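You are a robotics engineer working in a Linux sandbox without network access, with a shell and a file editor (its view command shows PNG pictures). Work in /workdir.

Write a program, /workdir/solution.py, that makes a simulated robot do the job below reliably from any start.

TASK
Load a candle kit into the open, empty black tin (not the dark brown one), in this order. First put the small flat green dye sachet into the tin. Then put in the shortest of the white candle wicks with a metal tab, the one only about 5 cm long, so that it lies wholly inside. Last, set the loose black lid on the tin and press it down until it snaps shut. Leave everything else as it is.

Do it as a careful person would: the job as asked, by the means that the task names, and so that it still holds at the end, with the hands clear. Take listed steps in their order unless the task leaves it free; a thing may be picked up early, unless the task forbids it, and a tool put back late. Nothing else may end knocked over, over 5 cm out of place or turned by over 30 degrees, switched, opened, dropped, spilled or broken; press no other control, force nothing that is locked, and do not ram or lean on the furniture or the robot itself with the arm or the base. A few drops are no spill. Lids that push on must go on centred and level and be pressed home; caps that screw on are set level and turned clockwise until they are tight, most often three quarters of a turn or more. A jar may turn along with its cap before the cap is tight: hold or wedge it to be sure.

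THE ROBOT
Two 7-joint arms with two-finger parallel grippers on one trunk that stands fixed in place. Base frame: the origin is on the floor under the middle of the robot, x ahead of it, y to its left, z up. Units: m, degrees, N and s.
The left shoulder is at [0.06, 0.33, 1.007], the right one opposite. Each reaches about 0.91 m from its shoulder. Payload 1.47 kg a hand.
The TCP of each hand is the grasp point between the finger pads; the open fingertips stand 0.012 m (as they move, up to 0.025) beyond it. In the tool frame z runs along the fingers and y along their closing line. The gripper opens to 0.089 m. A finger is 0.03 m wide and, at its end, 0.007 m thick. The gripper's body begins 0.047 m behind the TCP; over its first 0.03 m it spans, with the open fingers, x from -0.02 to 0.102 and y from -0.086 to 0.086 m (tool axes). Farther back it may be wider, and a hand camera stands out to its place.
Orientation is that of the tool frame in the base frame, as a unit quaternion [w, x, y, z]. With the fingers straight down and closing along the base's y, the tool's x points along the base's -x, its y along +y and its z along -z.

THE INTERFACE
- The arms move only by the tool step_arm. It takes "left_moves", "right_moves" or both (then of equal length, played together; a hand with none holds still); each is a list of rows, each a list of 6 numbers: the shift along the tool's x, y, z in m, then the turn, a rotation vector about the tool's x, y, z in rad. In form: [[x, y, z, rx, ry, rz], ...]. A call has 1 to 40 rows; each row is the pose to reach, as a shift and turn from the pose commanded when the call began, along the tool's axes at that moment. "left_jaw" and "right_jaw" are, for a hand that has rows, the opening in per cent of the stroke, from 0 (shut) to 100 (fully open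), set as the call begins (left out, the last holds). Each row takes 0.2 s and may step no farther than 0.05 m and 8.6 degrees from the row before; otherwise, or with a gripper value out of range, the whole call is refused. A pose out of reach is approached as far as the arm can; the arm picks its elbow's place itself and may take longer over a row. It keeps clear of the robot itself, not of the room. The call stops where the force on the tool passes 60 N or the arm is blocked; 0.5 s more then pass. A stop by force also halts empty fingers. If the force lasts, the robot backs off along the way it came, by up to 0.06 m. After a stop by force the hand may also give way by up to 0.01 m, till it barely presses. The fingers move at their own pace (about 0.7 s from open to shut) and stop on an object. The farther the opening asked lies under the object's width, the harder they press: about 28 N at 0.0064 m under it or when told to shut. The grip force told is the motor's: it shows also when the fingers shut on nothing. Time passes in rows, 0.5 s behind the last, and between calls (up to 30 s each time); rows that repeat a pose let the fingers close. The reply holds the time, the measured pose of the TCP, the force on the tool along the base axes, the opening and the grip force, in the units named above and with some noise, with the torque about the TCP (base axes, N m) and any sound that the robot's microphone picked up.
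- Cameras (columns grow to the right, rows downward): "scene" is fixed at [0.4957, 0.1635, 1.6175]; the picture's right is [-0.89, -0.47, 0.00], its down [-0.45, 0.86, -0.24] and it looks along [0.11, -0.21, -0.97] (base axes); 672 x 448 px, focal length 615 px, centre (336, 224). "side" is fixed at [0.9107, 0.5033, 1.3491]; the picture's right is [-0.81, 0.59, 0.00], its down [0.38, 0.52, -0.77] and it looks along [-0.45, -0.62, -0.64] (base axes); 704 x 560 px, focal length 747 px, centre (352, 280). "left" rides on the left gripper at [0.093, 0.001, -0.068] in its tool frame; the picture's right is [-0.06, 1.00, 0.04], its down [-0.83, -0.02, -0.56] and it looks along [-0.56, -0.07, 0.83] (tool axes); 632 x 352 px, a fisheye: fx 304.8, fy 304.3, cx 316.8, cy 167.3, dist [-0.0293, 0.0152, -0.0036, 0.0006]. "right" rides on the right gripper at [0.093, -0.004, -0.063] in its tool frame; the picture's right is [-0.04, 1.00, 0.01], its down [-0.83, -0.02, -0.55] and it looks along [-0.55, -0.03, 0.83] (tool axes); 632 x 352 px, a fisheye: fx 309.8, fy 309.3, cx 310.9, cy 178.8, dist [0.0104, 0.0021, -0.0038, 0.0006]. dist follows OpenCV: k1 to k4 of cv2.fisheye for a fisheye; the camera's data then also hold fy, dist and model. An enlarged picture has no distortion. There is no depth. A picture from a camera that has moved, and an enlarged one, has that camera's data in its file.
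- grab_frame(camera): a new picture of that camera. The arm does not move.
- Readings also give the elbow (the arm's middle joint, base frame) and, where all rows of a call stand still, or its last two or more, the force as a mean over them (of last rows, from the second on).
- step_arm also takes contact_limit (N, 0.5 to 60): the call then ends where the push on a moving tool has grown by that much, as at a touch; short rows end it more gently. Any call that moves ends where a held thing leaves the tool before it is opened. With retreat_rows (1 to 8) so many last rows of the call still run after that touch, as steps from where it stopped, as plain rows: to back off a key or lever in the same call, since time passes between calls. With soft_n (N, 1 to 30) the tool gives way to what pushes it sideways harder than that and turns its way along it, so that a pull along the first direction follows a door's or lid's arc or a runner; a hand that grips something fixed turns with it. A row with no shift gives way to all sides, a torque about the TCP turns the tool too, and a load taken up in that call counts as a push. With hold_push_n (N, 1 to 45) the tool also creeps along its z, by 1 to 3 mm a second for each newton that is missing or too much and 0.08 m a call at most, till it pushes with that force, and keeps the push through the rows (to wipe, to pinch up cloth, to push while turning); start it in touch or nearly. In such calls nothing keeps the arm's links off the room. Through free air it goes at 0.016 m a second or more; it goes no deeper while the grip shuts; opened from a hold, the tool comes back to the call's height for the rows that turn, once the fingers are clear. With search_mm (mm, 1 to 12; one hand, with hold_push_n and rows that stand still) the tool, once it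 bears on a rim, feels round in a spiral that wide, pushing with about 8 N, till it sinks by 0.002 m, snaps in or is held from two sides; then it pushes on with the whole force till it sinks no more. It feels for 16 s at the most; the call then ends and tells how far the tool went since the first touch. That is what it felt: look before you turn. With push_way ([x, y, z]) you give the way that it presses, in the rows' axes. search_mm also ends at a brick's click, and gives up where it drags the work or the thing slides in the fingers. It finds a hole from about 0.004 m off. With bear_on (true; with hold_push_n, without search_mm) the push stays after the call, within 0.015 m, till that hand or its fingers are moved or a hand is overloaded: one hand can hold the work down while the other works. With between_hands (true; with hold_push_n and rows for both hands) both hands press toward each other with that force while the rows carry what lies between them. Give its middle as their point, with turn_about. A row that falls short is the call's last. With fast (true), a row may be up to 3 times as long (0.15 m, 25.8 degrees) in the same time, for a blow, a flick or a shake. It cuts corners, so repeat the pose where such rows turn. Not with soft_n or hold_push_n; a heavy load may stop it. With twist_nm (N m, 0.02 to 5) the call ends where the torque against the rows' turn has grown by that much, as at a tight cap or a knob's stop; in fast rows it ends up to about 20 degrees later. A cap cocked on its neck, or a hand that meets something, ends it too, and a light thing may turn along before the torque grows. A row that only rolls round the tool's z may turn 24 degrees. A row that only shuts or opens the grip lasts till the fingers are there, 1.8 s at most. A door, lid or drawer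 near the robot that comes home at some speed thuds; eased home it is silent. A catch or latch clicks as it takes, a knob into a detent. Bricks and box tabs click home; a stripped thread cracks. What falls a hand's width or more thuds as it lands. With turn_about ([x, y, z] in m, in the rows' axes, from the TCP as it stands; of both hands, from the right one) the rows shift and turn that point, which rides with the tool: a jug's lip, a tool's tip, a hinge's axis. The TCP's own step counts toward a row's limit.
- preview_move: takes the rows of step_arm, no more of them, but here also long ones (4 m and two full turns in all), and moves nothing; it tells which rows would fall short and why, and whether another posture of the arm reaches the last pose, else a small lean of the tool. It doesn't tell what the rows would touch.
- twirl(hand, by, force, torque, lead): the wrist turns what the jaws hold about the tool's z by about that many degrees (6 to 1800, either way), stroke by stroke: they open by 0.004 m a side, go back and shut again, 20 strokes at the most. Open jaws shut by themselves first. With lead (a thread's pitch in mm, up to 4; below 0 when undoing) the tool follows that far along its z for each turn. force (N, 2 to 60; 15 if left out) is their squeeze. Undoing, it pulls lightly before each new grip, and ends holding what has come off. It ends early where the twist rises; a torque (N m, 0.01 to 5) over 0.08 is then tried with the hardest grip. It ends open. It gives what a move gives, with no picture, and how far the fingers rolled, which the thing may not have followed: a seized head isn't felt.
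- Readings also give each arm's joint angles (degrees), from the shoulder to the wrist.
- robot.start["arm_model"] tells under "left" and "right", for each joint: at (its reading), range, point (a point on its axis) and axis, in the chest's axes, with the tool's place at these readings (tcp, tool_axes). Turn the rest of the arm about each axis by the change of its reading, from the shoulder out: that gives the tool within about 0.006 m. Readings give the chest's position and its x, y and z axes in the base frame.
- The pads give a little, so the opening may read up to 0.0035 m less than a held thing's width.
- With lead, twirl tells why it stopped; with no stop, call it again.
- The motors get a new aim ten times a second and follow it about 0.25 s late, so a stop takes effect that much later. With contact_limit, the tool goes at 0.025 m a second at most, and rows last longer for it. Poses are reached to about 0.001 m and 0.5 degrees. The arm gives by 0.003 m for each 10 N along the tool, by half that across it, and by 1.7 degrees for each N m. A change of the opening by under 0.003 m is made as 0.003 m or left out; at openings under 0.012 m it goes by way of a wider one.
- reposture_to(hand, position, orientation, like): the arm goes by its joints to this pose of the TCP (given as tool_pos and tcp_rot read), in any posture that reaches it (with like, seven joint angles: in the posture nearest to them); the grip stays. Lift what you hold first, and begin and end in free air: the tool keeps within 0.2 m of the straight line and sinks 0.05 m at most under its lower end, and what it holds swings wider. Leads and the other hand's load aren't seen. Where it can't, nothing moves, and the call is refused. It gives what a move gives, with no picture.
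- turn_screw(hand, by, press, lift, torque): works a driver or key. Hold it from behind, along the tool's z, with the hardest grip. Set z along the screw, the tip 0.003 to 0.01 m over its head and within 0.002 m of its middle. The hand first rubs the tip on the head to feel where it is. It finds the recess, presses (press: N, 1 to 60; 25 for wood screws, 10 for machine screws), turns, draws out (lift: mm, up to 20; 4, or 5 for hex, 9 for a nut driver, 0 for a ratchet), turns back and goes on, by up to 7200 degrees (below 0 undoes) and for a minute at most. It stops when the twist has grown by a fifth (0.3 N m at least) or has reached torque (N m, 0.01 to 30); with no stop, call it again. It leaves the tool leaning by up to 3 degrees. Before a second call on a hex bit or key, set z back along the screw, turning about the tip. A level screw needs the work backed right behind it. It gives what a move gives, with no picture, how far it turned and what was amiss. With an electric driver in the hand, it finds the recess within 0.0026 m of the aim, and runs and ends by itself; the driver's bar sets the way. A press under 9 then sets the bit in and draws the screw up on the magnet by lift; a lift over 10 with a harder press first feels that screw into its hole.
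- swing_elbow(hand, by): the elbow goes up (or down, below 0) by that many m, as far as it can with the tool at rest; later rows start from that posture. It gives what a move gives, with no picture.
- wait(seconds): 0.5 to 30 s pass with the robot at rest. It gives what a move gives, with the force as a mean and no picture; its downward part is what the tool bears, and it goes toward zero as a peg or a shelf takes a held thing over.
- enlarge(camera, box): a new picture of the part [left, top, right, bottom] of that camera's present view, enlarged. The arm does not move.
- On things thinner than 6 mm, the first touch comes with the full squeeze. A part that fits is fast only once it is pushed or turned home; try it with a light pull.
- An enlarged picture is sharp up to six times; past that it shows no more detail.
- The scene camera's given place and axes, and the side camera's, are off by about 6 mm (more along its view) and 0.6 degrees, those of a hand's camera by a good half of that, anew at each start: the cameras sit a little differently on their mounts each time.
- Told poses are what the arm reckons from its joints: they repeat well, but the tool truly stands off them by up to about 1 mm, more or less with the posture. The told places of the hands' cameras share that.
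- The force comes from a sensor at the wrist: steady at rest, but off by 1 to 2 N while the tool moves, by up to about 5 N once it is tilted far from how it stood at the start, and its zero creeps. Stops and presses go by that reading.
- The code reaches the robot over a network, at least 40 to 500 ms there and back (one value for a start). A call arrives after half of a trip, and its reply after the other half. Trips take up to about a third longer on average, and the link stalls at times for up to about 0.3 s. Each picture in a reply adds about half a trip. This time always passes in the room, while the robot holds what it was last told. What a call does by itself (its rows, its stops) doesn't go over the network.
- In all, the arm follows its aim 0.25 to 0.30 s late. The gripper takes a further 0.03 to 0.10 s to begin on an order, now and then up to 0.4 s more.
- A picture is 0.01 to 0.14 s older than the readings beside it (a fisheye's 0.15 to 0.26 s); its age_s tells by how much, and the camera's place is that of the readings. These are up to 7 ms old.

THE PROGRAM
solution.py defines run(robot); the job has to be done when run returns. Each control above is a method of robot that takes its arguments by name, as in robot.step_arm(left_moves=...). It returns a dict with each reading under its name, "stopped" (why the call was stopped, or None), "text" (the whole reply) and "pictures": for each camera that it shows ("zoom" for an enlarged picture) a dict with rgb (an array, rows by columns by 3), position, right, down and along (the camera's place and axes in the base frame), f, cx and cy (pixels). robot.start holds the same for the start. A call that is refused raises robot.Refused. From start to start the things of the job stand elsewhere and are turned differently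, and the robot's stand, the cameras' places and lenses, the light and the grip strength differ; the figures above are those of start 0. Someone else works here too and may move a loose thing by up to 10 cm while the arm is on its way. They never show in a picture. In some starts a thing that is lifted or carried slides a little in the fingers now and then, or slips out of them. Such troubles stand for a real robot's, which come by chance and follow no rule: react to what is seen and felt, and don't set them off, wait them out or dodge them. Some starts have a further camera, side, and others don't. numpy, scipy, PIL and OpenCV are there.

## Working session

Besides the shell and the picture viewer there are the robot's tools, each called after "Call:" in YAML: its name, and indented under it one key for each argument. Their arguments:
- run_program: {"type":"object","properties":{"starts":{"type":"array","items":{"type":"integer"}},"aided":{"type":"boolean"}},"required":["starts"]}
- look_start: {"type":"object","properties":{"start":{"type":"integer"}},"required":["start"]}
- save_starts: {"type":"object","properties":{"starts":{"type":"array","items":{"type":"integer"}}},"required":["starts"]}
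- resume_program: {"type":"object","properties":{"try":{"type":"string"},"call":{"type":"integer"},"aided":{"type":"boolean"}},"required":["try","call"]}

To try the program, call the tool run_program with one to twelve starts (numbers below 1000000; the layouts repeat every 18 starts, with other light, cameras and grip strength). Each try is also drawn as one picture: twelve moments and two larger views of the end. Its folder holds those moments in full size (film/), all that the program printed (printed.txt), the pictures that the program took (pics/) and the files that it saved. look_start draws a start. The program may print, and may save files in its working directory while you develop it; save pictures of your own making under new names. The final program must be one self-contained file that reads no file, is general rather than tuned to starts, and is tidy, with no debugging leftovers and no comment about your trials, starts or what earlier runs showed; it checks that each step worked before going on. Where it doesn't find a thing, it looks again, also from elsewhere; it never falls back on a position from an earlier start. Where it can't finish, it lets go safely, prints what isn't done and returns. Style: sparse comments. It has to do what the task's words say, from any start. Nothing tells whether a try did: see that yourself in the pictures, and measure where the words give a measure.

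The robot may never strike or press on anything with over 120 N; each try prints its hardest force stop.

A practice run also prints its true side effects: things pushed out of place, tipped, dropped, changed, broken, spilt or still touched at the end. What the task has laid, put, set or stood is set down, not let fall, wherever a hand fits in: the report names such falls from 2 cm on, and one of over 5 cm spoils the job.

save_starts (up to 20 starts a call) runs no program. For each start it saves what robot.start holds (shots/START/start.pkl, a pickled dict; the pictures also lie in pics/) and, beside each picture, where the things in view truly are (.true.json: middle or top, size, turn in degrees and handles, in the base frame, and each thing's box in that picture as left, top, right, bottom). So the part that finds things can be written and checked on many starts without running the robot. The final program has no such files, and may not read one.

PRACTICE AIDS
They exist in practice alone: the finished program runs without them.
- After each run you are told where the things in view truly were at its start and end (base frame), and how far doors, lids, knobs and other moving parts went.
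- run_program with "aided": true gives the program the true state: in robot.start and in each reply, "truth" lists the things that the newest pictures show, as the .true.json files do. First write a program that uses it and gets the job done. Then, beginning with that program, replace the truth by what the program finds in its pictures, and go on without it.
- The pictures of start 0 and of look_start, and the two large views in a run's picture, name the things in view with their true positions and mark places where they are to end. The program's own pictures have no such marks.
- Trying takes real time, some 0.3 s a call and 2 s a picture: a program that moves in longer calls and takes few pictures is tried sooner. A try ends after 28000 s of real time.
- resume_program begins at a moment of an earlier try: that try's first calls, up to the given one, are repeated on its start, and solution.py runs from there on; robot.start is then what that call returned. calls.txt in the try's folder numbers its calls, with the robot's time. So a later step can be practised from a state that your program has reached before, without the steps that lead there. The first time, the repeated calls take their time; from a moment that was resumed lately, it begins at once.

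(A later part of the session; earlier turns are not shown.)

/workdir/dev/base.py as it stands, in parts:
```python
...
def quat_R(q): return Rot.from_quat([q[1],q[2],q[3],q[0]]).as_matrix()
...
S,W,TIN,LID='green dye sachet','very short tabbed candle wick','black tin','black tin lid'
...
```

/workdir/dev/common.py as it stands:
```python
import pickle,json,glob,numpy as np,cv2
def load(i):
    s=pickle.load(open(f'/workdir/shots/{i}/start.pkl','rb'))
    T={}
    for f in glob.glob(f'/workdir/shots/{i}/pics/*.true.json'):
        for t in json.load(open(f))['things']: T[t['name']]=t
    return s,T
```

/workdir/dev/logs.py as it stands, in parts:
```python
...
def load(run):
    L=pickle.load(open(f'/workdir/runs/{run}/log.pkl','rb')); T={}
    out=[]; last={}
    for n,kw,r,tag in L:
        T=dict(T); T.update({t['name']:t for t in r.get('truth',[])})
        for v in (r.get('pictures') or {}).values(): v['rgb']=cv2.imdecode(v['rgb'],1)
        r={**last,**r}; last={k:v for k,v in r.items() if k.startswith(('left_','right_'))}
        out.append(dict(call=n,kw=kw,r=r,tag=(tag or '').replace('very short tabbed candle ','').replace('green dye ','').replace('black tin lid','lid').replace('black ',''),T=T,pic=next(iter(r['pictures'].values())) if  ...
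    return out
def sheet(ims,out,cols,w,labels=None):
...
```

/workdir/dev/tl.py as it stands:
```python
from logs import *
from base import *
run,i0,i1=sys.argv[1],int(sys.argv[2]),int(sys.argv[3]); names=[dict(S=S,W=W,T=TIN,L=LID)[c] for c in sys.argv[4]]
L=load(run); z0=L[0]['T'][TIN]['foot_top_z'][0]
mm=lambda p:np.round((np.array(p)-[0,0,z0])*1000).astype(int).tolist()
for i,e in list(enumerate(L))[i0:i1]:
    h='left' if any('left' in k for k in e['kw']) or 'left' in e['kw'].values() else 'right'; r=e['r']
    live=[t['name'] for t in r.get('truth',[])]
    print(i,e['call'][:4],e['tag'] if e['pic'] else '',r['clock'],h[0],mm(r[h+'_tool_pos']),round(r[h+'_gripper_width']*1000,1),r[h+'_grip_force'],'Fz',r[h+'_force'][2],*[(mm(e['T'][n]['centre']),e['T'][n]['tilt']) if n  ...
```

```bash
cd /workdir/dev; sed -i "s/k.startswith(('left_','right_'))/k.startswith(('left_','right_','clock'))/" logs.py; python tl.py 014_start41 99 104 L; python tl.py 014_start43 96 102 L;  python tl.py 015_start47 96 102 L; python tl.py 015_start46 33 48 ST
python - <<'E'
from logs import *
ims=[];lab=[]
for run,a,b in (('014_start41',92,112),('014_start43',88,108),('015_start47',88,108),('015_start46',33,50)):
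    L=[(i,e) for i,e in list(enumerate(load(run)))[a:b] if e['pic']][:6]
    ims+=[e['pic']['rgb'] for i,e in L]; lab+=[f"{run[-2:]} {i} {e['tag']}" for i,e in L]
sheet(ims,'m1.png',6,260,lab)
E
```

```text
99 step  156.2 r [771, -163, 26] 61.2 16.4 Fz 0.5 -  
100 enla shut lid 156.2 r [771, -163, 26] 61.2 16.4 Fz 0.5 -  
101 step  159.1 r [752, -168, 67] 61.2 16.5 Fz 0.5 -  
102 enla held lid 159.1 r [752, -168, 67] 61.2 16.5 Fz 0.5 -  
103 step  161.9 r [726, -174, 122] 61.2 16.3 Fz 0.7 -  
96 enla shut lid 140.9 r [789, -12, 25] 66.0 21.1 Fz 0.3 -  
97 step  143.6 r [771, -20, 68] 66.0 21.3 Fz -0.1 -  
98 enla held lid 143.6 r [771, -20, 68] 66.0 21.3 Fz -0.1 -  
99 step  145.4 r [745, -32, 121] 66.0 21.7 Fz 0.1 -  
100 step  147.2 r [744, -32, 125] 88.8 0.0 Fz 0.3 -  thud
101 enla look lid 147.2 r [744, -32, 125] 88.8 0.0 Fz 0.3 -  
96 enla shut lid 145.7 r [818, -60, 24] 71.2 26.4 Fz 0.0 -  
97 step  148.7 r [799, -66, 70] 71.2 26.5 Fz -0.2 -  
98 enla held lid 148.7 r [799, -66, 70] 71.2 26.5 Fz -0.2 -  
99 step  150.6 r [772, -76, 123] 71.2 26.7 Fz -0.1 -  
100 step  152.3 r [768, -74, 125] 88.9 0.0 Fz 0.3 -  thud
101 enla look lid 152.3 r [768, -74, 125] 88.9 0.0 Fz 0.3 -  
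33 enla held sachet 43.8 r [580, -40, 73] 10.9 3.8 Fz 0.4 ([580, -40, 52], 0) ([628, -125, 17], 0)  
34 step  45.9 r [608, -104, 72] 10.9 4.1 Fz 0.5 - -  
35 enla near sachet 45.9 r [608, -104, 72] 10.9 4.1 Fz 0.5 - -  
36 step  47.5 r [628, -125, 72] 10.9 4.1 Fz 0.4 - -  
37 enla above sachet 47.5 r [628, -125, 72] 10.9 4.1 Fz 0.4 - -  
38 step  49.4 r [628, -126, 61] 10.9 4.3 Fz 0.6 - -  
39 step  51.5 r [628, -126, 61] 34.7 0.0 Fz 0.5 - -  
40 step  52.3 r [627, -126, 81] 34.7 0.1 Fz 0.2 - -  
41 step  53.3 r [612, -108, 136] 34.7 0.0 Fz 0.2 - -  
42 step  56.5 r [583, -143, 132] 88.5 0.1 Fz 0.5 - -  
43 enla look tin with sachet 56.5 r [583, -143, 132] 88.5 0.1 Fz 0.5 - -  
44 step  58.3 r [583, -143, 132] 88.5 0.2 Fz 0.4 - -  
45 enla look tin 58.3 r [583, -143, 132] 88.5 0.2 Fz 0.4 - -  
46 step  60.2 r [539, -66, 132] 88.5 0.0 Fz 0.7 ([628, -125, 5], 0) ([628, -125, 17], 0)  
47 enla look sachet 60.2 r [539, -66, 132] 88.5 0.0 Fz 0.7 ([628, -125, 5], 0) ([628, -125, 17], 0)  
```

View /workdir/pics/m1.png

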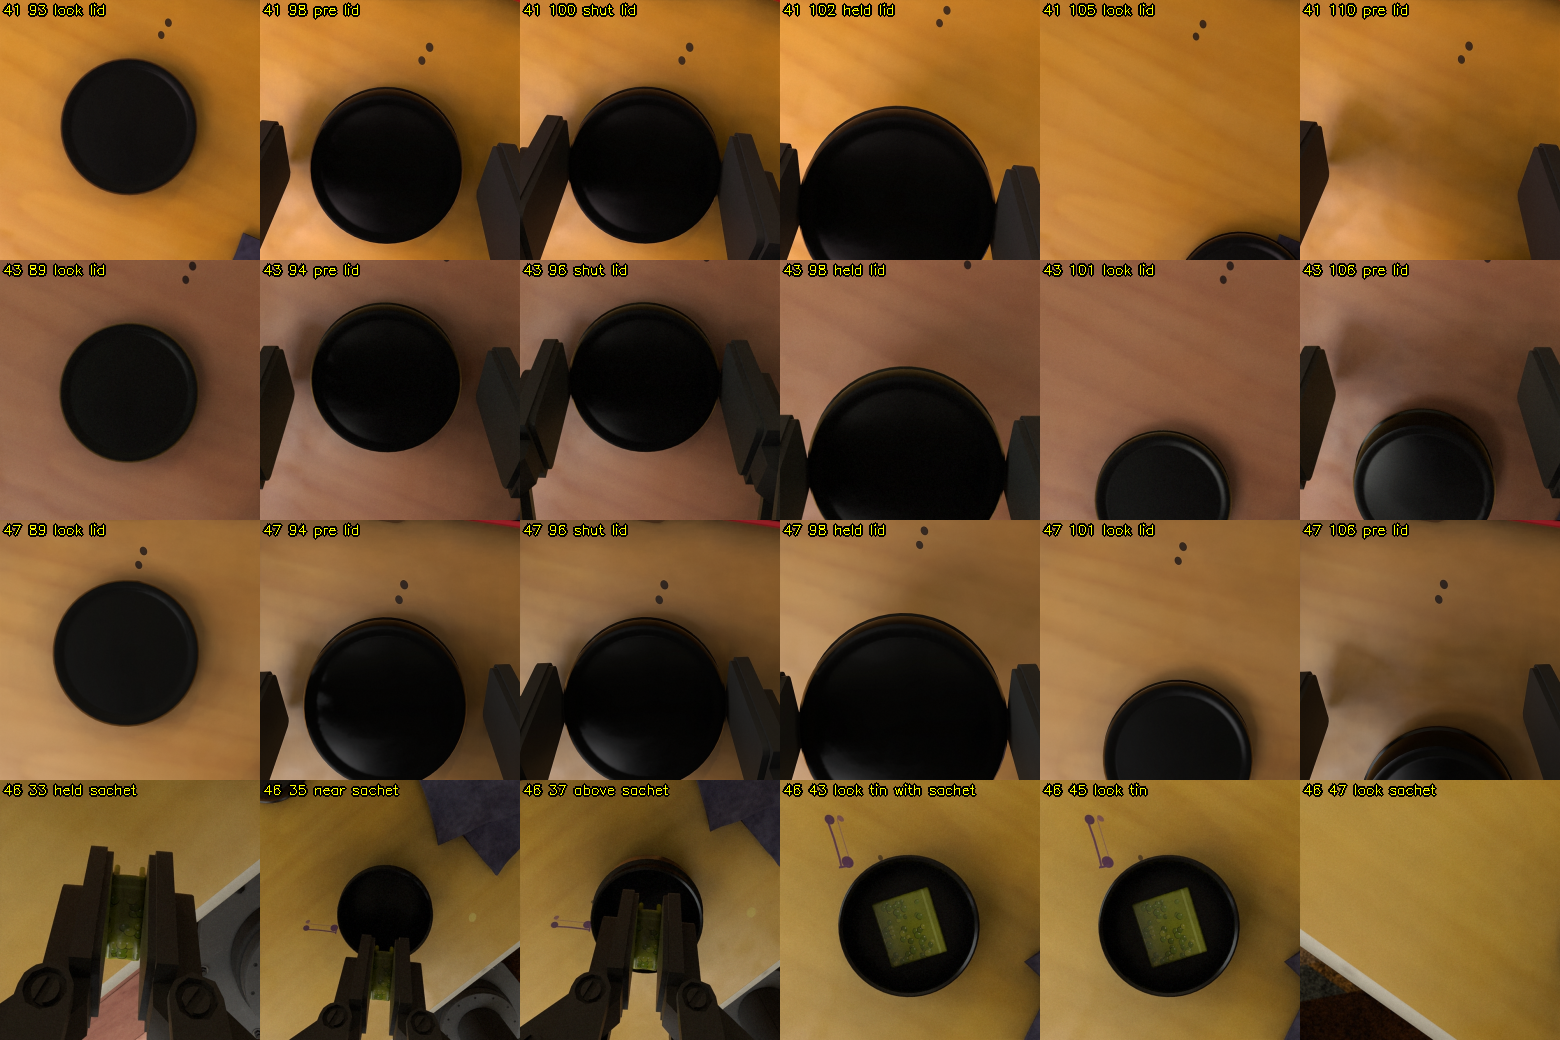

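```bash
cd /workdir/dev; python tl.py 014_start36 72 87 W | grep -v enla; python tl.py 014_start41 71 85 W| grep -v enla;  python tl.py 014_start42 26 31 ST| grep -v enla; python tl.py 015_start51 49 62 W| grep -v enla
python - <<'E'
from logs import *
import os
ims=[];lab=[]
for run in sorted(map(os.path.basename,glob.glob('../runs/01[345]_*'))):
    L=[(i,e) for i,e in list(enumerate(load(run))) if e['pic'] and e['tag'] in('look wick','held wick','near wick')][:3]
    ims+=[e['pic']['rgb'] for i,e in L]; lab+=[f"{run[-2:]} {i} {e['tag']}" for i,e in L]
sheet(ims,'m1.png',9,215,lab)
E
```

```text
72 step  113.6 r [631, -64, 26] 23.9 0.0 Fz 0.1 ([631, -64, 4], 8)  
73 step  115.9 r [631, -64, 26] 5.3 25.8 Fz 0.5 ([634, -62, 4], 7)  
74 step  118.3 r [631, -64, 72] 5.3 26.3 Fz -0.4 ([633, -62, 50], 7)  
76 step  122.7 r [556, 88, 72] 1.9 24.4 Fz -0.1 ([563, 95, 45], 78)  
78 step  124.8 r [581, 108, 70] 1.9 24.1 Fz -0.2 ([587, 115, 43], 78)  
80 step  127.5 r [580, 108, 58] 1.9 24.7 Fz 1.7 ([587, 115, 32], 78)  
81 step  129.3 r [579, 107, 58] 1.9 24.4 Fz 2.9 ([586, 114, 32], 78) stopped in row 4 (right hand): 
82 step  130.9 r [580, 108, 59] 1.9 23.6 Fz 1.0 ([587, 115, 32], 78) stopped in row 4 (right hand): 
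83 step  132.3 r [580, 107, 59] 1.9 24.0 Fz 0.9 ([587, 114, 32], 78) stopped in row 3 (right hand): 
84 step  133.4 r [580, 107, 60] 1.9 24.3 Fz 0.2 ([587, 114, 34], 78)  
85 step  135.4 r [580, 107, 60] 12.7 0.1 Fz 0.2 ([608, 139, 12], 90)  
86 step  138.1 r [580, 108, 101] 12.7 0.1 Fz -0.2 ([608, 139, 12], 90)  
71 step  108.8 l [646, 110, 25] 24.1 0.0 Fz 0.8 ([646, 109, 3], 8) stopped in row 13 (left hand): 
72 step  110.0 l [646, 110, 25] 24.1 0.1 Fz 0.7 ([646, 109, 3], 8)  
73 step  112.3 l [646, 109, 25] 5.2 26.2 Fz -0.1 ([648, 109, 3], 6)  
74 step  114.8 l [645, 109, 70] 5.2 26.2 Fz -0.1 ([647, 109, 47], 6)  
76 step  118.5 l [553, -20, 71] 5.2 26.1 Fz 0.3 ([558, -21, 49], 20)  
78 step  120.5 l [582, -40, 69] 5.2 26.4 Fz 0.2 ([587, -41, 47], 20)  
80 step  123.2 l [582, -41, 57] 2.0 24.3 Fz 0.1 ([590, -46, 30], 89)  
81 step  124.7 l [579, -38, 55] 2.0 23.5 Fz 0.2 ([586, -43, 28], 89)  
82 step  126.7 l [579, -38, 48] 2.0 23.4 Fz 0.5 ([586, -43, 21], 88) stopped in row 6 (left hand):  
83 step  128.2 l [579, -38, 47] 2.0 24.2 Fz 0.8 ([586, -43, 21], 87) stopped in row 3 (left hand):  
84 step  129.2 l [579, -38, 50] 2.0 24.1 Fz 0.0 ([586, -43, 23], 87)  
27 step  33.6 r [488, 9, 127] 39.6 0.0 Fz -0.2 ([532, 24, 1], 0) ([564, -59, 17], 0)  
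28 step  35.4 r [532, 24, 35] 39.6 0.1 Fz -0.2 ([532, 24, 1], 0) ([626, -87, 17], 0)  
29 step  37.9 r [532, 24, 28] 39.6 0.5 Fz 0.0 ([532, 24, 1], 0) ([626, -87, 17], 0) stopped in row 9 (right hand): 
30 step  38.9 r [532, 25, 28] 39.6 0.2 Fz 3.5 ([532, 24, 1], 0) ([626, -87, 17], 0)  
49 step  69.5 r [544, -155, 25] 23.5 0.4 Fz 0.6 ([544, -155, 4], 8) stopped in row 16 (right hand) 
50 step  70.5 r [544, -155, 25] 23.5 0.2 Fz 0.2 ([544, -155, 4], 8)  
51 step  72.4 r [544, -155, 25] 5.4 27.2 Fz 0.1 ([543, -158, 4], 16)  
52 step  74.8 r [544, -155, 75] 5.4 27.0 Fz -0.2 ([543, -158, 54], 16)  
54 step  77.2 r [601, -178, 76] 5.1 26.2 Fz 0.3 ([606, -180, 56], 19)  
56 step  78.7 r [633, -169, 74] 4.8 26.2 Fz 0.4 ([638, -170, 55], 34)  
58 step  80.8 r [633, -168, 62] 2.4 24.3 Fz -0.1 ([637, -165, 42], 126)  
59 step  82.0 r [629, -170, 59] 2.4 24.3 Fz 0.4 ([631, -167, 39], 119)  
60 step  83.8 r [628, -170, 48] 2.4 24.3 Fz 0.1 ([631, -167, 28], 119)  
61 step  86.3 r [630, -170, 34] 2.4 24.4 Fz 1.0 ([632, -167, 14], 119) stopped in row 9 (right hand): 
```

View /workdir/pics/m1.png

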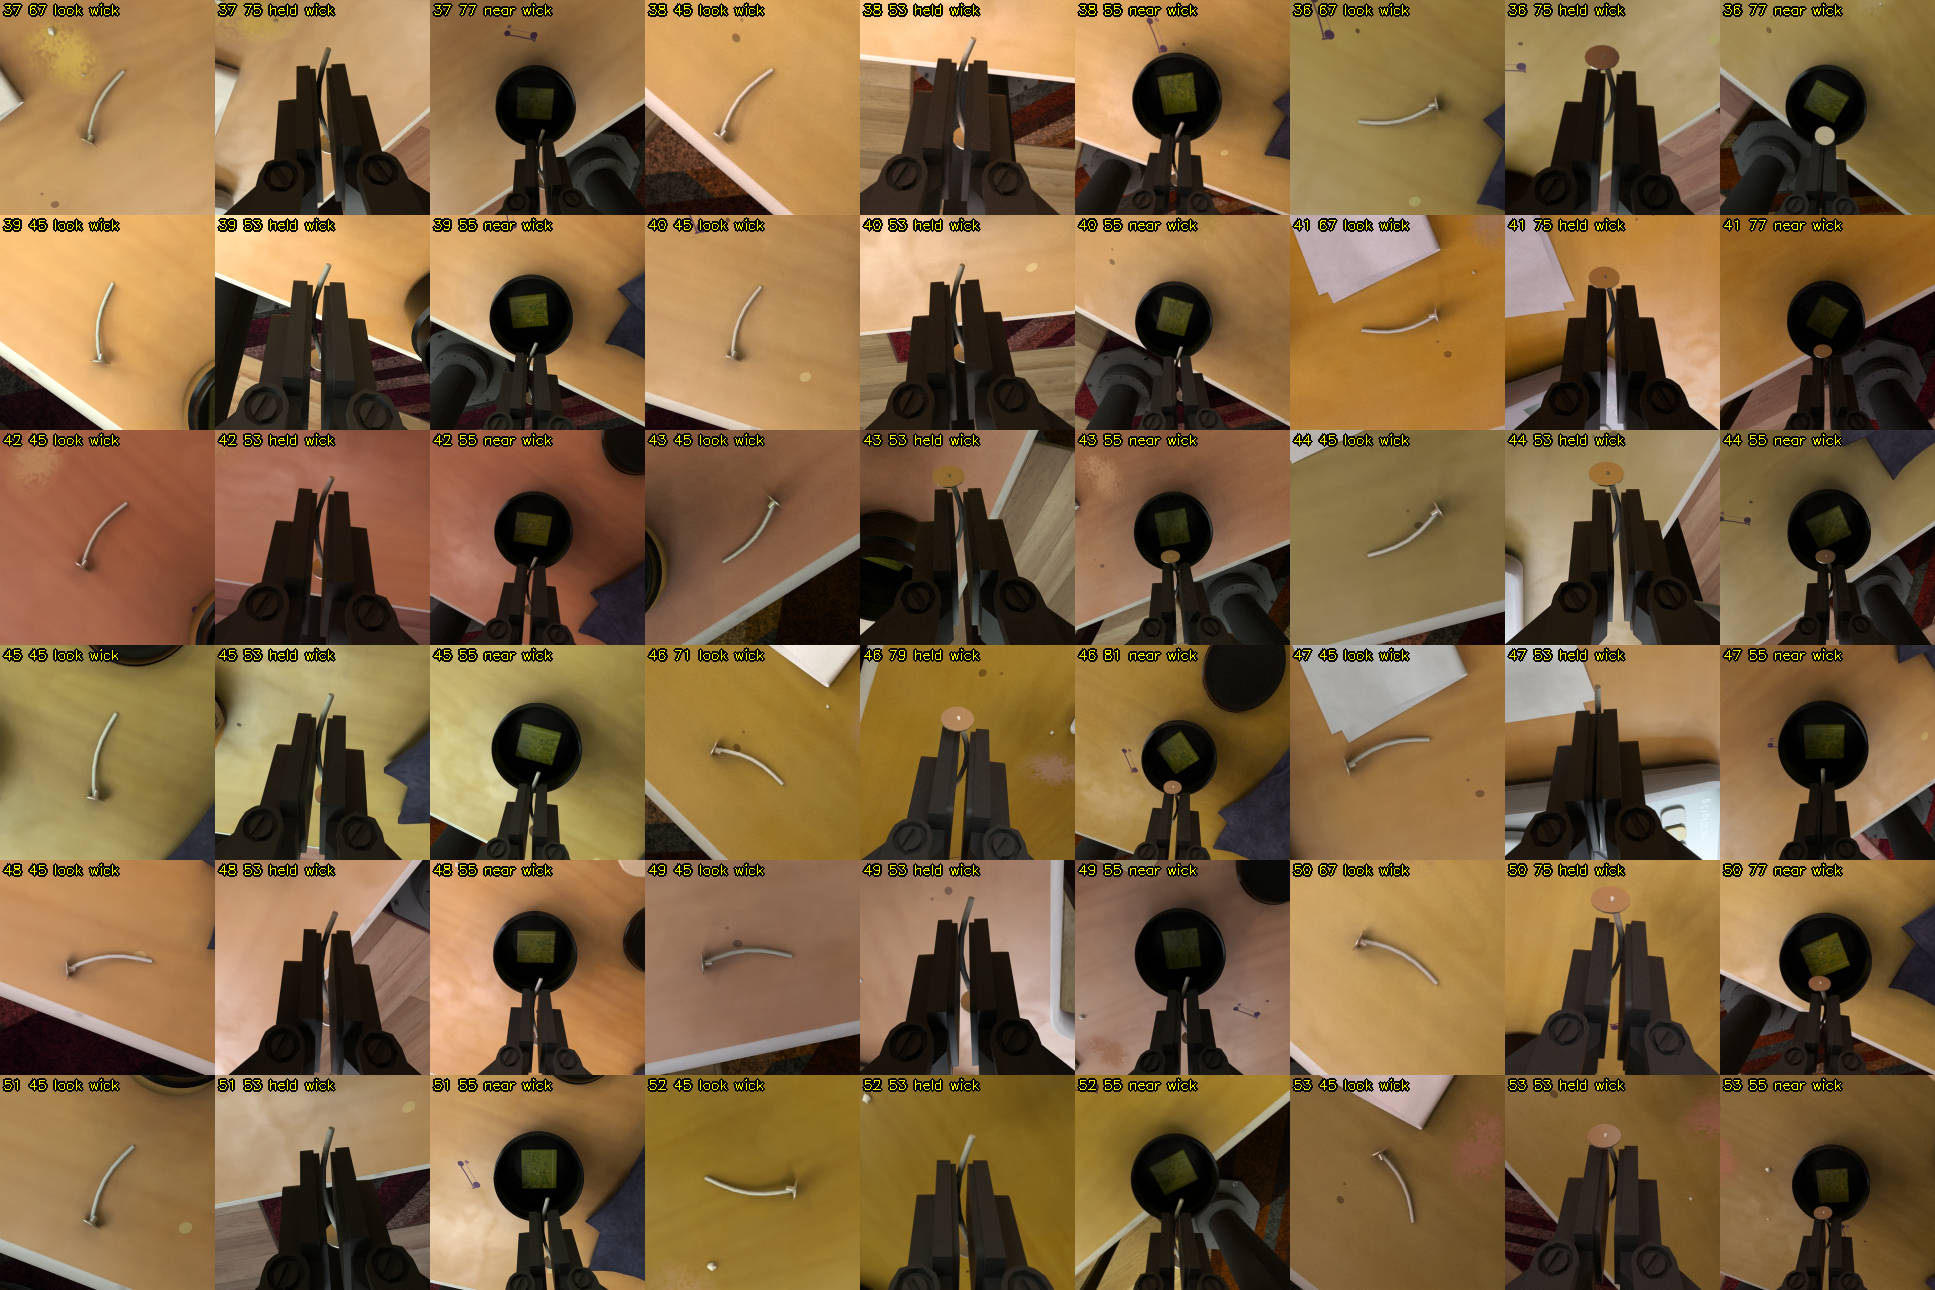

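```bash
cd /workdir/dev; python - <<'E'
from logs import *
from base import *
import os
for run in sorted(map(os.path.basename,glob.glob('../runs/01[345]_*'))):
    L=load(run); I=[i for i,e in enumerate(L) if 'hold_push_n' in e['kw']]
    if not I: continue
    p0=np.array(L[I[0]-1]['r']['right_tool_pos']); e=L[I[-1]]; r=e['r']
    z0,zt=L[0]['T'][TIN]['foot_top_z']; R=quat_R(r['right_tcp_rot']); R0=quat_R(L[I[0]-1]['r']['right_tcp_rot'])
    print(run[-2:],'rad %.3f'%np.hypot(p0[0]-.06,p0[1]+.33),'tilt %.0f->%.1f'%(np.degrees(np.arccos(-R0[2,2])),np.degrees(np.arccos(-R[2,2]))),e['kw']['hold_push_n'],'F',r['right_force'],'d',np.round((r['right_tool_pos']-p0)*1000,1),[round(L[i]['r']['right_tool_pos'][2]*1000-p0[2]*1000,1) for i in I],r.get('heard'))
L=load('014_start36'); print(L[118]['r']['text'][:900])
E
```

```text
37 rad 0.649 tilt 0->0.4 10 F [-1.4, -0.7, 9.2] d [ 1.6  1.  -1.7] [np.float64(-1.7)] snap
38 rad 0.636 tilt 0->0.7 20 F [-2.9, -0.8, 20.4] d [ 3.9  1.3 -2. ] [np.float64(-0.2), np.float64(-2.0)] snap
36 rad 0.731 tilt 8->10.0 45 F [-0.2, -0.3, 2.7] d [ 9.  7. -1.] [np.float64(-0.7), np.float64(-0.9), np.float64(-1.2), np.float64(-1.0)] snap
39 rad 0.571 tilt 0->0.8 45 F [-4.0, -0.9, 33.8] d [ 6.9  4.7 -8.6] [np.float64(-0.8), np.float64(-0.9), np.float64(-0.9), np.float64(-8.6)] snap
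40 rad 0.676 tilt 0->1.0 30 F [-4.0, -2.7, 28.9] d [ 5.8  3.9 -2.2] [np.float64(-0.7), np.float64(-0.8), np.float64(-2.2)] snap
42 rad 0.616 tilt 0->1.8 45 F [-2.9, -1.5, 44.3] d [12.2  5.2 -2.4] [np.float64(-0.4), np.float64(-1.0), np.float64(-1.5), np.float64(-2.4)] snap
44 rad 0.641 tilt 0->1.7 45 F [-3.2, -2.2, 43.3] d [ 9.9  5.4 -2.4] [np.float64(-0.5), np.float64(-0.8), np.float64(-1.3), np.float64(-2.4)] snap
45 rad 0.620 tilt 0->0.7 20 F [-2.8, -1.1, 19.2] d [ 2.5  1.3 -2. ] [np.float64(-0.7), np.float64(-2.0)] snap
48 rad 0.774 tilt 18->18.8 20 F [-2.6, -0.6, 20.1] d [ 3.8  1.7 -2.2] [np.float64(-0.7), np.float64(-2.2)] snap
49 rad 0.612 tilt 0->0.7 20 F [-2.9, 0.9, 19.8] d [ 3.5 -1.2 -2. ] [np.float64(-0.6), np.float64(-2.0)] snap
50 rad 0.551 tilt 0->1.4 45 F [-3.5, -1.9, 44.4] d [ 9.2  4.9 -2.3] [np.float64(-0.7), np.float64(-1.0), np.float64(-1.1), np.float64(-2.3)] snap
51 rad 0.597 tilt 1->1.0 45 F [-5.6, -2.1, 44.0] d [ 8.4  3.1 -2.2] [np.float64(-0.3), np.float64(-0.8), np.float64(-1.0), np.float64(-2.2)] snap
52 rad 0.562 tilt 0->0.6 10 F [-0.8, -0.6, 9.4] d [ 0.8  0.9 -1.6] [np.float64(-1.6)] snap
53 rad 0.686 tilt 0->0.7 30 F [-5.7, -2.8, 29.5] d [ 5.6  2.3 -2. ] [np.float64(-0.5), np.float64(-1.1), np.float64(-2.0)] snap
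clock: 198.6
left_tool_pos: [0.3801, 0.3999, 0.9825]
left_tcp_rot: [0.0, 0.994, 0.107, 0.0]
left_force: [0.1, -0.1, -0.5]
left_mean force: [-0.25, 0.13, -0.23]
left_torque: [0.04, 0.0, -0.01]
left_gripper_width: 0.0887
left_grip_force: 0.1
left_joint angles: [-18.6, -28.8, 5.4, 141.2, 2.9, 67.5, -2.6]
left_elbow: [-0.0291, 0.2951, 1.289]
right_tool_pos: [0.6271, 0.1493, 0.784]
right_tcp_rot: [-0.031, 0.935, 0.343, 0.081]
right_force: [-0.2, -0.3, 2.7]
right_mean force: [-5.3, -4.76, 41.85]
right_torque: [-0.03, 0.06, 0.0]
right_gripper_width: 0.0
right_grip_force: 21.9
right_joint angles: [37.3, 62.4, 5.7, 54.1, -6.0, 53.8, 2.3]
right_elbow: [0.283, -0.1539, 1.0959]
right joints allow a turn about the tool's z of: [190.0, -190.0]
chest position: [0.0001, 0.0, 1.007]
chest axes: [[1.0, 0.0, -0.0001], [0.0, 1.0, 0.0], [0.0001, 0.0, 1.0]]
heard: snap
stops so far: 1
stopped in row 11 (right
```

```bash
cd /workdir/dev; cat > vis.py <<'E'
import itertools

import cv2
import numpy as np
from scipy import ndimage, sparse
from scipy.optimize import least_squares
from scipy.spatial.transform import Rotation


def unit(v):
    return v / np.linalg.norm(v, axis=-1, keepdims=True)


class View:
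    """An undistorted picture with its camera; `mount` corrects the camera's told pose."""

    def __init__(self, picture, mount=np.zeros(6)):
        self.picture, self.rgb, self.f = picture, picture["rgb"], picture["f"]
        self.centre = np.array([picture["cx"], picture["cy"]]) - 0.5
        told = Rotation.from_matrix([picture[k] for k in ("right", "down", "along")])
        self.axes = (Rotation.from_rotvec(mount[3:]) * told).as_matrix()
        self.pos = picture["position"] + mount[:3] @ self.axes

    def project(self, points):
        v = (points - self.pos) @ self.axes.T
        return v[..., :2] / np.maximum(v[..., 2:], 1e-3) * self.f + self.centre

    def rays(self, pixels):
        v = (pixels - self.centre) / self.f
        return unit(np.concatenate([v, np.ones_like(v[..., :1])], -1) @ self.axes)

    def on_plane(self, pixels, z):
        rays = self.rays(pixels)
        return self.pos + rays * (z - self.pos[2]) / rays[..., 2:]

    def sample(self, points, image=None):
        image = (self.rgb if image is None else image).astype(np.float32)
        return cv2.remap(image, self.project(points).astype(np.float32), None, cv2.INTER_LINEAR,
                         borderValue=(np.nan,) * 4)


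def tracks(pictures):
    """Features seen in three or more pictures: picture index, pixel and track number of each sighting."""
    sift = cv2.SIFT_create(1200, contrastThreshold=0.012, enable_precise_upscale=True)
    found = [sift.detectAndCompute(cv2.cvtColor(p["rgb"], cv2.COLOR_RGB2GRAY), None) for p in pictures]
    pixel = np.concatenate([cv2.KeyPoint_convert(keys) for keys, _ in found])
    owner = np.concatenate([np.full(len(keys), i) for i, (keys, _) in enumerate(found)])
    first, views, links = np.searchsorted(owner, range(len(found))), [View(p) for p in pictures], []
    for i, j in itertools.combinations(range(len(found)), 2):
        pairs = cv2.BFMatcher().knnMatch(found[i][1], found[j][1], k=2)
        a, b = np.array([(m.queryIdx + first[i], m.trainIdx + first[j]) for m, n in pairs
                         if m.distance < 0.75 * n.distance], int).reshape(-1, 2).T
        normal = np.cross(views[i].rays(pixel[a]), views[j].rays(pixel[b]))
        good = (np.abs(unit(normal) @ (views[i].pos - views[j].pos)) < 0.015) & (np.linalg.norm(pixel[a] - pixel[b], axis=1) > 3)
        links.append(np.c_[a, b][good])
    links = np.concatenate(links)
    graph = sparse.coo_matrix((np.ones(len(links)), links.T), (len(pixel),) * 2)
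    track = sparse.csgraph.connected_components(graph, directed=False)[1]
    seen_in = np.bincount(np.unique(np.c_[track, owner], axis=0)[:, 0])
    keep = seen_in[track] >= 3
    return owner[keep], pixel[keep], np.unique(track[keep], return_inverse=True)[1]


def calibrate(pictures):
    """The mounting error of a hand camera, and the points that its pictures agree on."""
    owner, pixel, track = tracks(pictures)
    spread = np.r_[[0.003] * 3, [0.006] * 3]

    def triangulate(mount):
        origin, ray = np.zeros((2, len(pixel), 3))
        for i, picture in enumerate(pictures):
            view = View(picture, mount)
            origin[owner == i], ray[owner == i] = view.pos, view.rays(pixel[owner == i])
        across = np.eye(3) - ray[:, :, None] * ray[:, None, :]
        a, b = np.tile(1e-9 * np.eye(3), (track.max() + 1, 1, 1)), np.zeros((track.max() + 1, 3, 1))
        np.add.at(a, track, across)
        np.add.at(b, track, across @ origin[..., None])
        points = np.linalg.solve(a, b)[..., 0]
        return points, (across @ unit(points[track] - origin)[..., None])[..., 0]

    mount, use = np.zeros(6), np.ones(len(track), bool)
    for limit in (0.03, 0.006, 0.003):
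        points, miss = triangulate(mount)
        good = ndimage.maximum(np.linalg.norm(miss, axis=1), track, np.arange(len(points))) < limit
        use = good[track]
        mount = spread * least_squares(lambda x: np.r_[triangulate(x * spread)[1][use].ravel() / 0.002, x],
                                       mount / spread, loss="soft_l1").x
    return mount, triangulate(mount)[0][good], np.std(triangulate(mount)[1][use])
E
cat > t1.py <<'E'
from logs import *
from base import *
from vis import *
import os,time
np.set_printoptions(precision=2,suppress=True,linewidth=170)
M={}
for run in sorted(map(os.path.basename,glob.glob('../runs/01[345]_*'))):
    L=load(run); z0=L[0]['T'][TIN]['foot_top_z'][0]
    for h in ('left','right'):
        P=[e['pic'] for e in L if e['pic'] and e['tag'].startswith('scanz') and e['kw'].get('camera')==h]
        if not P: continue
        t=time.time(); m,pts,s=calibrate(P); M[run,h]=m,pts
        z=np.sort(pts[:,2]-z0)*1000
        print(run[-2:],h[0],m[:3]*1000,np.degrees(m[3:]),len(pts),'rms px %.2f'%(s*430),'med %.1f'%np.median(z[abs(z)<4]),np.histogram(z,[-2000,-100,-30,-6,-2,2,6,10,20,40,80,500])[0],'%.1fs'%(time.time()-t))
pickle.dump(M,open('mounts.pkl','wb'))
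E
python t1.py
```

```text
37 l [-1.02  2.25 -2.16] [ 0.02 -0.35  0.21] 186 rms px 0.23 med 0.4 [78  0  0  1 32 26  8 20  9 12  0] 0.8s
37 r [ 1.86  0.45 -5.5 ] [ 0.21  0.22 -0.23] 197 rms px 0.23 med 1.7 [10  0  0  5 44 42 16 53  5 22  0] 0.8s
38 r [2.28 3.04 0.52] [ 0.35 -0.1  -0.05] 139 rms px 0.21 med 1.5 [19  0  0  2 65 21  2  9 15  6  0] 0.8s
36 l [ 2.97 -3.64  1.56] [-0.21  0.1   0.1 ] 144 rms px 0.23 med 2.6 [35  0  0  0 10 45  6 40  2  6  0] 0.6s
36 r [0.26 0.61 0.56] [-0.18 -0.32  0.43] 109 rms px 0.19 med 1.4 [23  0  0  0 29 19 11 14 10  3  0] 0.6s
39 r [1.57 2.03 4.66] [-0.25  0.36 -0.15] 218 rms px 0.22 med 0.1 [38  0  1  4 39 12 10 99  1 14  0] 0.7s
40 r [ 3.6   1.77 -0.72] [ 0.06  0.31 -0.09] 83 rms px 0.25 med 0.6 [10  0  0  1 31  9  7 11  7  7  0] 0.8s
41 l [ 1.2  -1.05 -6.1 ] [-0.04  0.04  0.21] 134 rms px 0.25 med 0.5 [43  0  0  0 25 11  7 15 16 17  0] 0.8s
41 r [1.66 1.75 7.75] [-0.32 -0.01 -0.05] 119 rms px 0.22 med 0.8 [34  0  0  2 27 11  0  6 29 10  0] 0.6s
42 r [-0.09  3.26  3.72] [ 0.03 -0.    0.16] 100 rms px 0.22 med 0.8 [24  0  0  1 52  9  2  2  2  8  0] 0.7s
43 l [ 0.67  1.55 -2.9 ] [0.11 0.04 0.21] 113 rms px 0.30 med 0.6 [26  0  1  1 23  9  7 18  6 22  0] 0.8s
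43 r [ 0.38  2.14 -0.3 ] [-0.34 -0.1   0.1 ] 94 rms px 0.24 med 0.2 [22  0  0  0 19 14  5 11 19  4  0] 0.8s
44 l [-1.03  2.07 -4.09] [ 0.41 -0.14 -0.07] 214 rms px 0.20 med 0.6 [90  0  0  1 36 15  7 61  1  3  0] 0.7s
44 r [-0.05  0.85 -0.13] [ 0.07 -0.45  0.13] 119 rms px 0.23 med 0.3 [47  0  1  4 16 18 10 20  1  2  0] 0.8s
45 r [ 1.34 -0.68 -4.48] [ 0.17  0.42 -0.01] 105 rms px 0.27 med 2.6 [ 2  0  0  1 10 28 11 29  2 22  0] 0.7s
46 r [ 2.69 -4.   -6.  ] [-0.11  0.08 -0.16] 84 rms px 0.25 med 1.1 [ 6  0  0  2 33  6  8 11 11  7  0] 0.8s
47 l [ 5.7   2.88 -1.96] [-0.2   0.08 -0.51] 148 rms px 0.24 med 0.7 [19  0  0  5 47 12 12 24  6 23  0] 0.8s
47 r [ 2.2   0.33 -2.06] [-0.18  0.09  0.09] 126 rms px 0.25 med 0.2 [ 6  0  2  1 17 15 11 56  3 15  0] 0.6s
48 r [-2.22  0.75 -4.05] [-0.    0.1  -0.25] 99 rms px 0.23 med 0.9 [ 4  0  0  3 37 12  7 24  2 10  0] 0.6s
49 r [2.76 4.84 0.51] [-0.17  0.36  0.13] 60 rms px 0.26 med 0.7 [ 0  0  0  1 33  3  6  7  2  8  0] 0.6s
50 l [-1.72  0.64  4.67] [ 0.06 -0.4  -0.08] 91 rms px 0.23 med 1.1 [13  0  0  1 13 13  5 41  5  0  0] 0.6s
50 r [-2.29  4.45 -1.09] [ 0.07  0.1  -0.09] 80 rms px 0.24 med 1.2 [ 9  0  1  0 25 11 11 17  0  6  0] 0.8s
51 r [-1.53 -0.35 -1.85] [-0.08  0.26 -0.33] 63 rms px 0.24 med 0.6 [ 0  0  0  0 23  6  6 19  0  9  0] 0.6s
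52 l [ 0.86 -1.19  2.94] [ 0.04  0.14 -0.17] 173 rms px 0.22 med 2.2 [ 9  0  0  0 41 72 11 26  1 13  0] 0.7s
52 r [-2.15 -0.61 -0.35] [ 0.53 -0.13 -0.06] 127 rms px 0.21 med 0.6 [78  0  0  0 24  2  9 13  1  0  0] 0.8s
53 r [ 0.25  0.37 -1.88] [-0.2   0.06 -0.08] 57 rms px 0.27 med 2.0 [ 1  0  0  0 16 15  6  3  2 14  0] 0.8s
```

```bash
cd /workdir/dev; python - <<'E'
s=open('vis.py').read()
s=s.replace("return mount, triangulate(mount)[0][good], np.std(triangulate(mount)[1][use])","return mount, triangulate(mount)[0][good]")
s+='''

def grid(low, high, cell, z):
    x, y = np.meshgrid(np.arange(low[0], high[0], cell), np.arange(low[1], high[1], cell))
    return np.dstack([x, y, np.full_like(x, z)])


def blur(image, sigma):
    return cv2.GaussianBlur(image, (0, 0), sigma)


class Plan:
    """A view redrawn to scale on a level plane: columns run along x, rows along y."""

    def __init__(self, view, z, cell):
        rows, columns = view.rgb.shape[:2]
        corners = view.on_plane(np.array([[0, 0], [columns, 0], [0, rows], [columns, rows]]), z)[:, :2]
        self.low = np.maximum(corners.min(0), view.pos[:2] - 600 * cell)
        self.z, self.cell = z, cell
        rgb = view.sample(grid(self.low, np.minimum(corners.max(0), view.pos[:2] + 600 * cell), cell, z))
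        self.seen = np.isfinite(rgb[..., 0])
        self.rgb = np.nan_to_num(rgb)

    def point(self, pixel):
        xy = self.low + self.cell * np.asarray(pixel, float)
        return np.concatenate([xy, np.full_like(xy[..., :1], self.z)], -1)


def find_discs(view, z):
    """Middles of black discs of the tin's or lid's size, best first."""
    plan = Plan(view, z, 0.0015)
    value = plan.rgb.max(2)
    around = cv2.dilate(cv2.medianBlur(value.astype(np.uint8), 15), np.ones((55, 55))) + 1.0
    black = np.clip((0.36 - value / around) / 0.12, 0, 1) * plan.seen
    other = (1 - black) * plan.seen * (value > 30)
    distance = np.hypot(*np.mgrid[-32:33, -32:33]) * plan.cell

    def share(image, inner, outer):
        ring = ((distance >= inner) & (distance < outer)).astype(np.float32)
        return cv2.filter2D(image.astype(np.float32), -1, ring / ring.sum(), borderType=cv2.BORDER_CONSTANT)

    score = np.max([share(black, r - 0.012, r - 0.001) ** 2 * share(other, r + 0.002, r + 0.007)
                    for r in np.arange(0.025, 0.041, 0.0015)], 0)
    found = []
    while score.max() > 0.3:
        row, column = np.unravel_index(score.argmax(), score.shape)
        m = np.hypot(*(np.indices(score.shape) - np.array([row, column])[:, None, None])) * plan.cell < 0.026
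        found.append((plan.point([column, row]), score.max(), np.median(plan.rgb[m], 0), around[row, column]))
        cv2.circle(score, (int(column), int(row)), 32, 0, -1)
    return found
'''
open('vis.py','w').write(s)
E
cat > data.py <<'E'
from logs import *
from base import S,W,TIN,LID,quat_R,wrap
import common,os,time
np.set_printoptions(precision=2,suppress=True,linewidth=190)
RUNS=sorted(map(os.path.basename,glob.glob('/workdir/runs/01[345]_*')),key=lambda r:int(r[-2:]))
M=pickle.load(open('/workdir/dev/mounts.pkl','rb'))
E
cat > t2.py <<'E'
from data import *
from vis import *
for i in range(36):
    s,T=common.load(i); z0=T[TIN]['foot_top_z'][0]; t=time.time()
    F=find_discs(View(s['pictures']['scene']),z0+0.02)
    print(i,*[f"|{'T' if np.linalg.norm((p-T[TIN]['centre'])[:2])<0.03 else ''} {p[:2]} {sc:.2f} {c.astype(int)}/{a:.0f}" for p,sc,c,a in F[:4]])
print(time.time()-t)
E
python t2.py
```

```text
0 | [ 0.8  -0.05] 0.99 [20 18 15]/191 |T [0.59 0.12] 0.98 [12 10  9]/190 | [1.09 0.06] 0.80 [28 16  4]/176 | [0.52 0.01] 0.49 [31 15  6]/199
1 | [ 0.79 -0.06] 1.00 [17 15 10]/183 |T [0.62 0.01] 0.96 [8 6 4]/190 | [0.55 0.24] 0.54 [32 30 24]/210 | [0.53 0.01] 0.52 [27  9  8]/194
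2 |T [ 0.66 -0.14] 0.99 [11 10  8]/172 | [ 0.81 -0.17] 0.97 [17 15 12]/166 | [0.29 0.3 ] 0.68 [27 25 24]/189 | [ 0.07 -0.29] 0.57 [25 23 19]/154
3 |T [ 0.56 -0.06] 0.97 [17 16 14]/218 | [ 0.74 -0.06] 0.95 [21 19 16]/193 | [0.16 0.16] 0.62 [32 28 24]/208 | [0.37 0.22] 0.58 [39 37 35]/219
4 |T [0.61 0.06] 0.94 [21 20 21]/166 | [ 0.79 -0.11] 0.91 [18 18 18]/160 | [ 0.15 -0.44] 0.57 [12 11 10]/128 | [ 0.37 -0.27] 0.56 [25 23 20]/164
5 | [ 0.77 -0.16] 1.00 [19 17 14]/187 |T [ 0.58 -0.04] 0.92 [12 11  9]/189 | [ 1.05 -0.08] 0.74 [28 14  4]/174 | [0.43 0.38] 0.64 [41 41 39]/232
6 | [ 0.73 -0.13] 1.00 [17 15 11]/186 |T [ 0.57 -0.06] 0.96 [11 10  8]/195 | [ 0.32 -0.05] 0.57 [47 47 43]/222 | [ 0.47 -0.17] 0.43 [21 10  1]/195
7 |T [0.61 0.15] 0.94 [33 29 31]/185 | [0.79 0.  ] 0.90 [19 16 16]/173 | [ 0.09 -0.13] 0.57 [28 22 18]/144 | [0.18 0.42] 0.56 [27 22 19]/146
8 | [0.81 0.  ] 1.00 [18 18 14]/155 |T [ 0.61 -0.02] 0.97 [11 10  8]/160 | [0.41 0.31] 0.48 [31 31 28]/142 | [ 0.34 -0.09] 0.41 [43 42 37]/217
9 |T [ 0.62 -0.08] 0.96 [16 15 14]/175 | [ 0.75 -0.16] 0.94 [18 17 16]/169 | [ 0.11 -0.3 ] 0.51 [36 31 26]/238 | [0.14 0.25] 0.49 [28 28 27]/216
10 |T [ 0.64 -0.13] 0.98 [11  9  8]/166 | [ 0.78 -0.13] 0.93 [16 14 13]/163 | [0.25 0.16] 0.63 [31 26 23]/148 | [0.28 0.3 ] 0.56 [24 21 21]/143
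11 |T [ 0.65 -0.04] 0.96 [10 10  7]/167 | [ 0.82 -0.06] 0.95 [15 15 12]/162 | [ 0.1  -0.25] 0.57 [26 24 18]/166 | [0.03 0.3 ] 0.54 [37 32 24]/161
12 | [ 0.82 -0.1 ] 1.00 [18 16 12]/205 |T [0.76 0.01] 0.94 [7 7 5]/214 | [ 0.67 -0.2 ] 0.53 [44 39 50]/220 | [0.37 0.24] 0.45 [33 29 22]/150
13 | [ 0.65 -0.67] 0.99 [9 9 6]/122 |T [ 0.62 -0.57] 0.97 [5 4 3]/126 | [0.42 0.11] 0.64 [29 25 20]/171 | [ 0.42 -0.47] 0.58 [19 17 16]/158
14 | [ 0.77 -0.09] 1.00 [22 19 16]/210 |T [ 0.57 -0.1 ] 0.95 [12 11  9]/215 | [0.24 0.33] 0.52 [35 32 30]/243 | [-0.06  0.01] 0.48 [33 30 26]/158
15 |T [ 0.63 -0.17] 0.99 [10  8  6]/199 | [ 0.74 -0.18] 0.98 [17 14 13]/195 | [-0.09 -0.01] 0.56 [23 21 17]/165 | [0.26 0.73] 0.51 [27 20 14]/175
16 | [ 0.75 -0.01] 0.93 [15 15 14]/140 |T [0.51 0.02] 0.62 [10 10 10]/138 | [0.2 0.4] 0.56 [34 30 26]/173 | [-0.03 -0.22] 0.51 [44 44 46]/220
17 |T [ 0.7  -0.07] 0.97 [11 10  9]/162 | [ 0.78 -0.17] 0.97 [16 14 13]/147 | [0.14 0.28] 0.58 [29 27 28]/203 | [0.13 0.38] 0.52 [47 41 36]/246
18 | [ 0.79 -0.07] 1.00 [17 15 11]/198 |T [0.59 0.09] 0.98 [15 14 11]/202 | [0.4  0.29] 0.65 [31 27 23]/252 | [ 0.34 -0.37] 0.51 [34 29 24]/171
19 | [ 0.78 -0.06] 1.00 [22 20 16]/209 |T [0.62 0.01] 0.97 [11 10  7]/210 | [1.07 0.05] 0.77 [29 16  2]/224 | [0.47 0.25] 0.63 [35 31 29]/175
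20 |T [ 0.66 -0.13] 0.95 [17 16 16]/200 | [ 0.82 -0.17] 0.93 [20 20 18]/193 | [0.01 0.01] 0.58 [32 28 21]/172 | [ 0.01 -0.09] 0.55 [23 22 18]/144
21 |T [ 0.56 -0.07] 0.97 [11  9  7]/193 | [ 0.74 -0.07] 0.96 [18 15 12]/185 | [0.32 0.35] 0.54 [17 13  9]/219 | [0.26 0.21] 0.54 [35 29 25]/168
22 | [ 0.81 -0.11] 0.92 [16 15 14]/173 |T [0.62 0.06] 0.91 [29 26 28]/187 | [ 0.47 -0.39] 0.60 [24 21 18]/165 | [ 0.37 -0.54] 0.48 [19  7  7]/123
23 | [ 0.78 -0.17] 1.00 [12 10  8]/124 |T [ 0.59 -0.05] 0.94 [8 7 7]/130 | [0.58 0.22] 0.62 [25 23 20]/145 | [0.66 0.35] 0.46 [25 19 15]/202
24 |T [ 0.56 -0.06] 0.95 [13 11 11]/140 | [ 0.73 -0.13] 0.95 [16 15 13]/133 | [0.29 0.27] 0.66 [27 26 25]/186 | [0.14 0.17] 0.53 [23 20 18]/164
25 |T [0.61 0.13] 0.95 [8 7 6]/163 | [ 0.78 -0.01] 0.92 [15 13 12]/156 | [0.22 0.36] 0.56 [19 18 16]/167 | [ 0.24 -0.09] 0.53 [28 23 18]/184
26 | [0.8 0. ] 1.00 [17 16 12]/157 |T [ 0.61 -0.02] 0.94 [8 7 5]/157 | [1.08 0.15] 0.68 [33 20  3]/232 | [0.26 0.26] 0.56 [26 25 21]/152
27 | [ 0.76 -0.18] 0.96 [15 15 13]/197 |T [ 0.63 -0.09] 0.90 [10 11  8]/209 | [0.5  0.17] 0.61 [29 26 18]/227 | [ 0.12 -0.48] 0.53 [26 25 20]/184
28 |T [ 0.63 -0.12] 0.96 [16 13 12]/224 | [ 0.77 -0.13] 0.96 [20 17 15]/204 | [ 0.11 -0.21] 0.56 [30 24 21]/166 | [ 0.17 -0.43] 0.53 [16 13 10]/82
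29 | [ 0.82 -0.06] 0.99 [15 14 12]/167 |T [ 0.65 -0.05] 0.96 [7 7 6]/172 | [0.25 0.16] 0.60 [23 22 21]/187 | [ 0.32 -0.32] 0.55 [32 28 23]/160
30 | [ 0.8 -0.1] 1.00 [22 21 20]/167 |T [ 0.74 -0.  ] 0.97 [14 13 12]/172 | [ 0.19 -0.44] 0.57 [40 23 25]/256 | [0.19 0.07] 0.55 [42 42 41]/242
31 | [ 0.65 -0.67] 0.98 [10  9  7]/142 |T [ 0.62 -0.58] 0.95 [3 2 2]/140 | [ 0.97 -0.58] 0.60 [24 14  1]/202 | [ 0.37 -0.77] 0.49 [23 10  5]/159
32 | [ 0.77 -0.1 ] 0.99 [20 17 13]/165 |T [ 0.57 -0.11] 0.95 [6 5 4]/156 | [0.39 0.12] 0.48 [36 34 31]/157 | [0.48 0.22] 0.46 [33 28 25]/194
33 | [ 0.74 -0.18] 1.00 [22 20 17]/172 |T [ 0.64 -0.17] 0.95 [9 9 6]/168 | [ 0.47 -0.07] 0.54 [35 14  1]/184 | [0.44 0.18] 0.48 [35 34 31]/174
34 | [ 0.73 -0.01] 0.99 [22 20 16]/165 |T [0.5  0.02] 0.72 [12 12 10]/176 | [0.42 0.26] 0.55 [39 35 35]/189 | [ 1.08 -0.11] 0.54 [20 19 21]/109
35 | [ 0.78 -0.18] 1.00 [21 19 18]/202 |T [ 0.71 -0.08] 0.99 [13 12 12]/213 | [ 0.3  -0.35] 0.54 [30 28 29]/196 | [0.39 0.19] 0.52 [37 35 37]/242
0.7051963806152344
```

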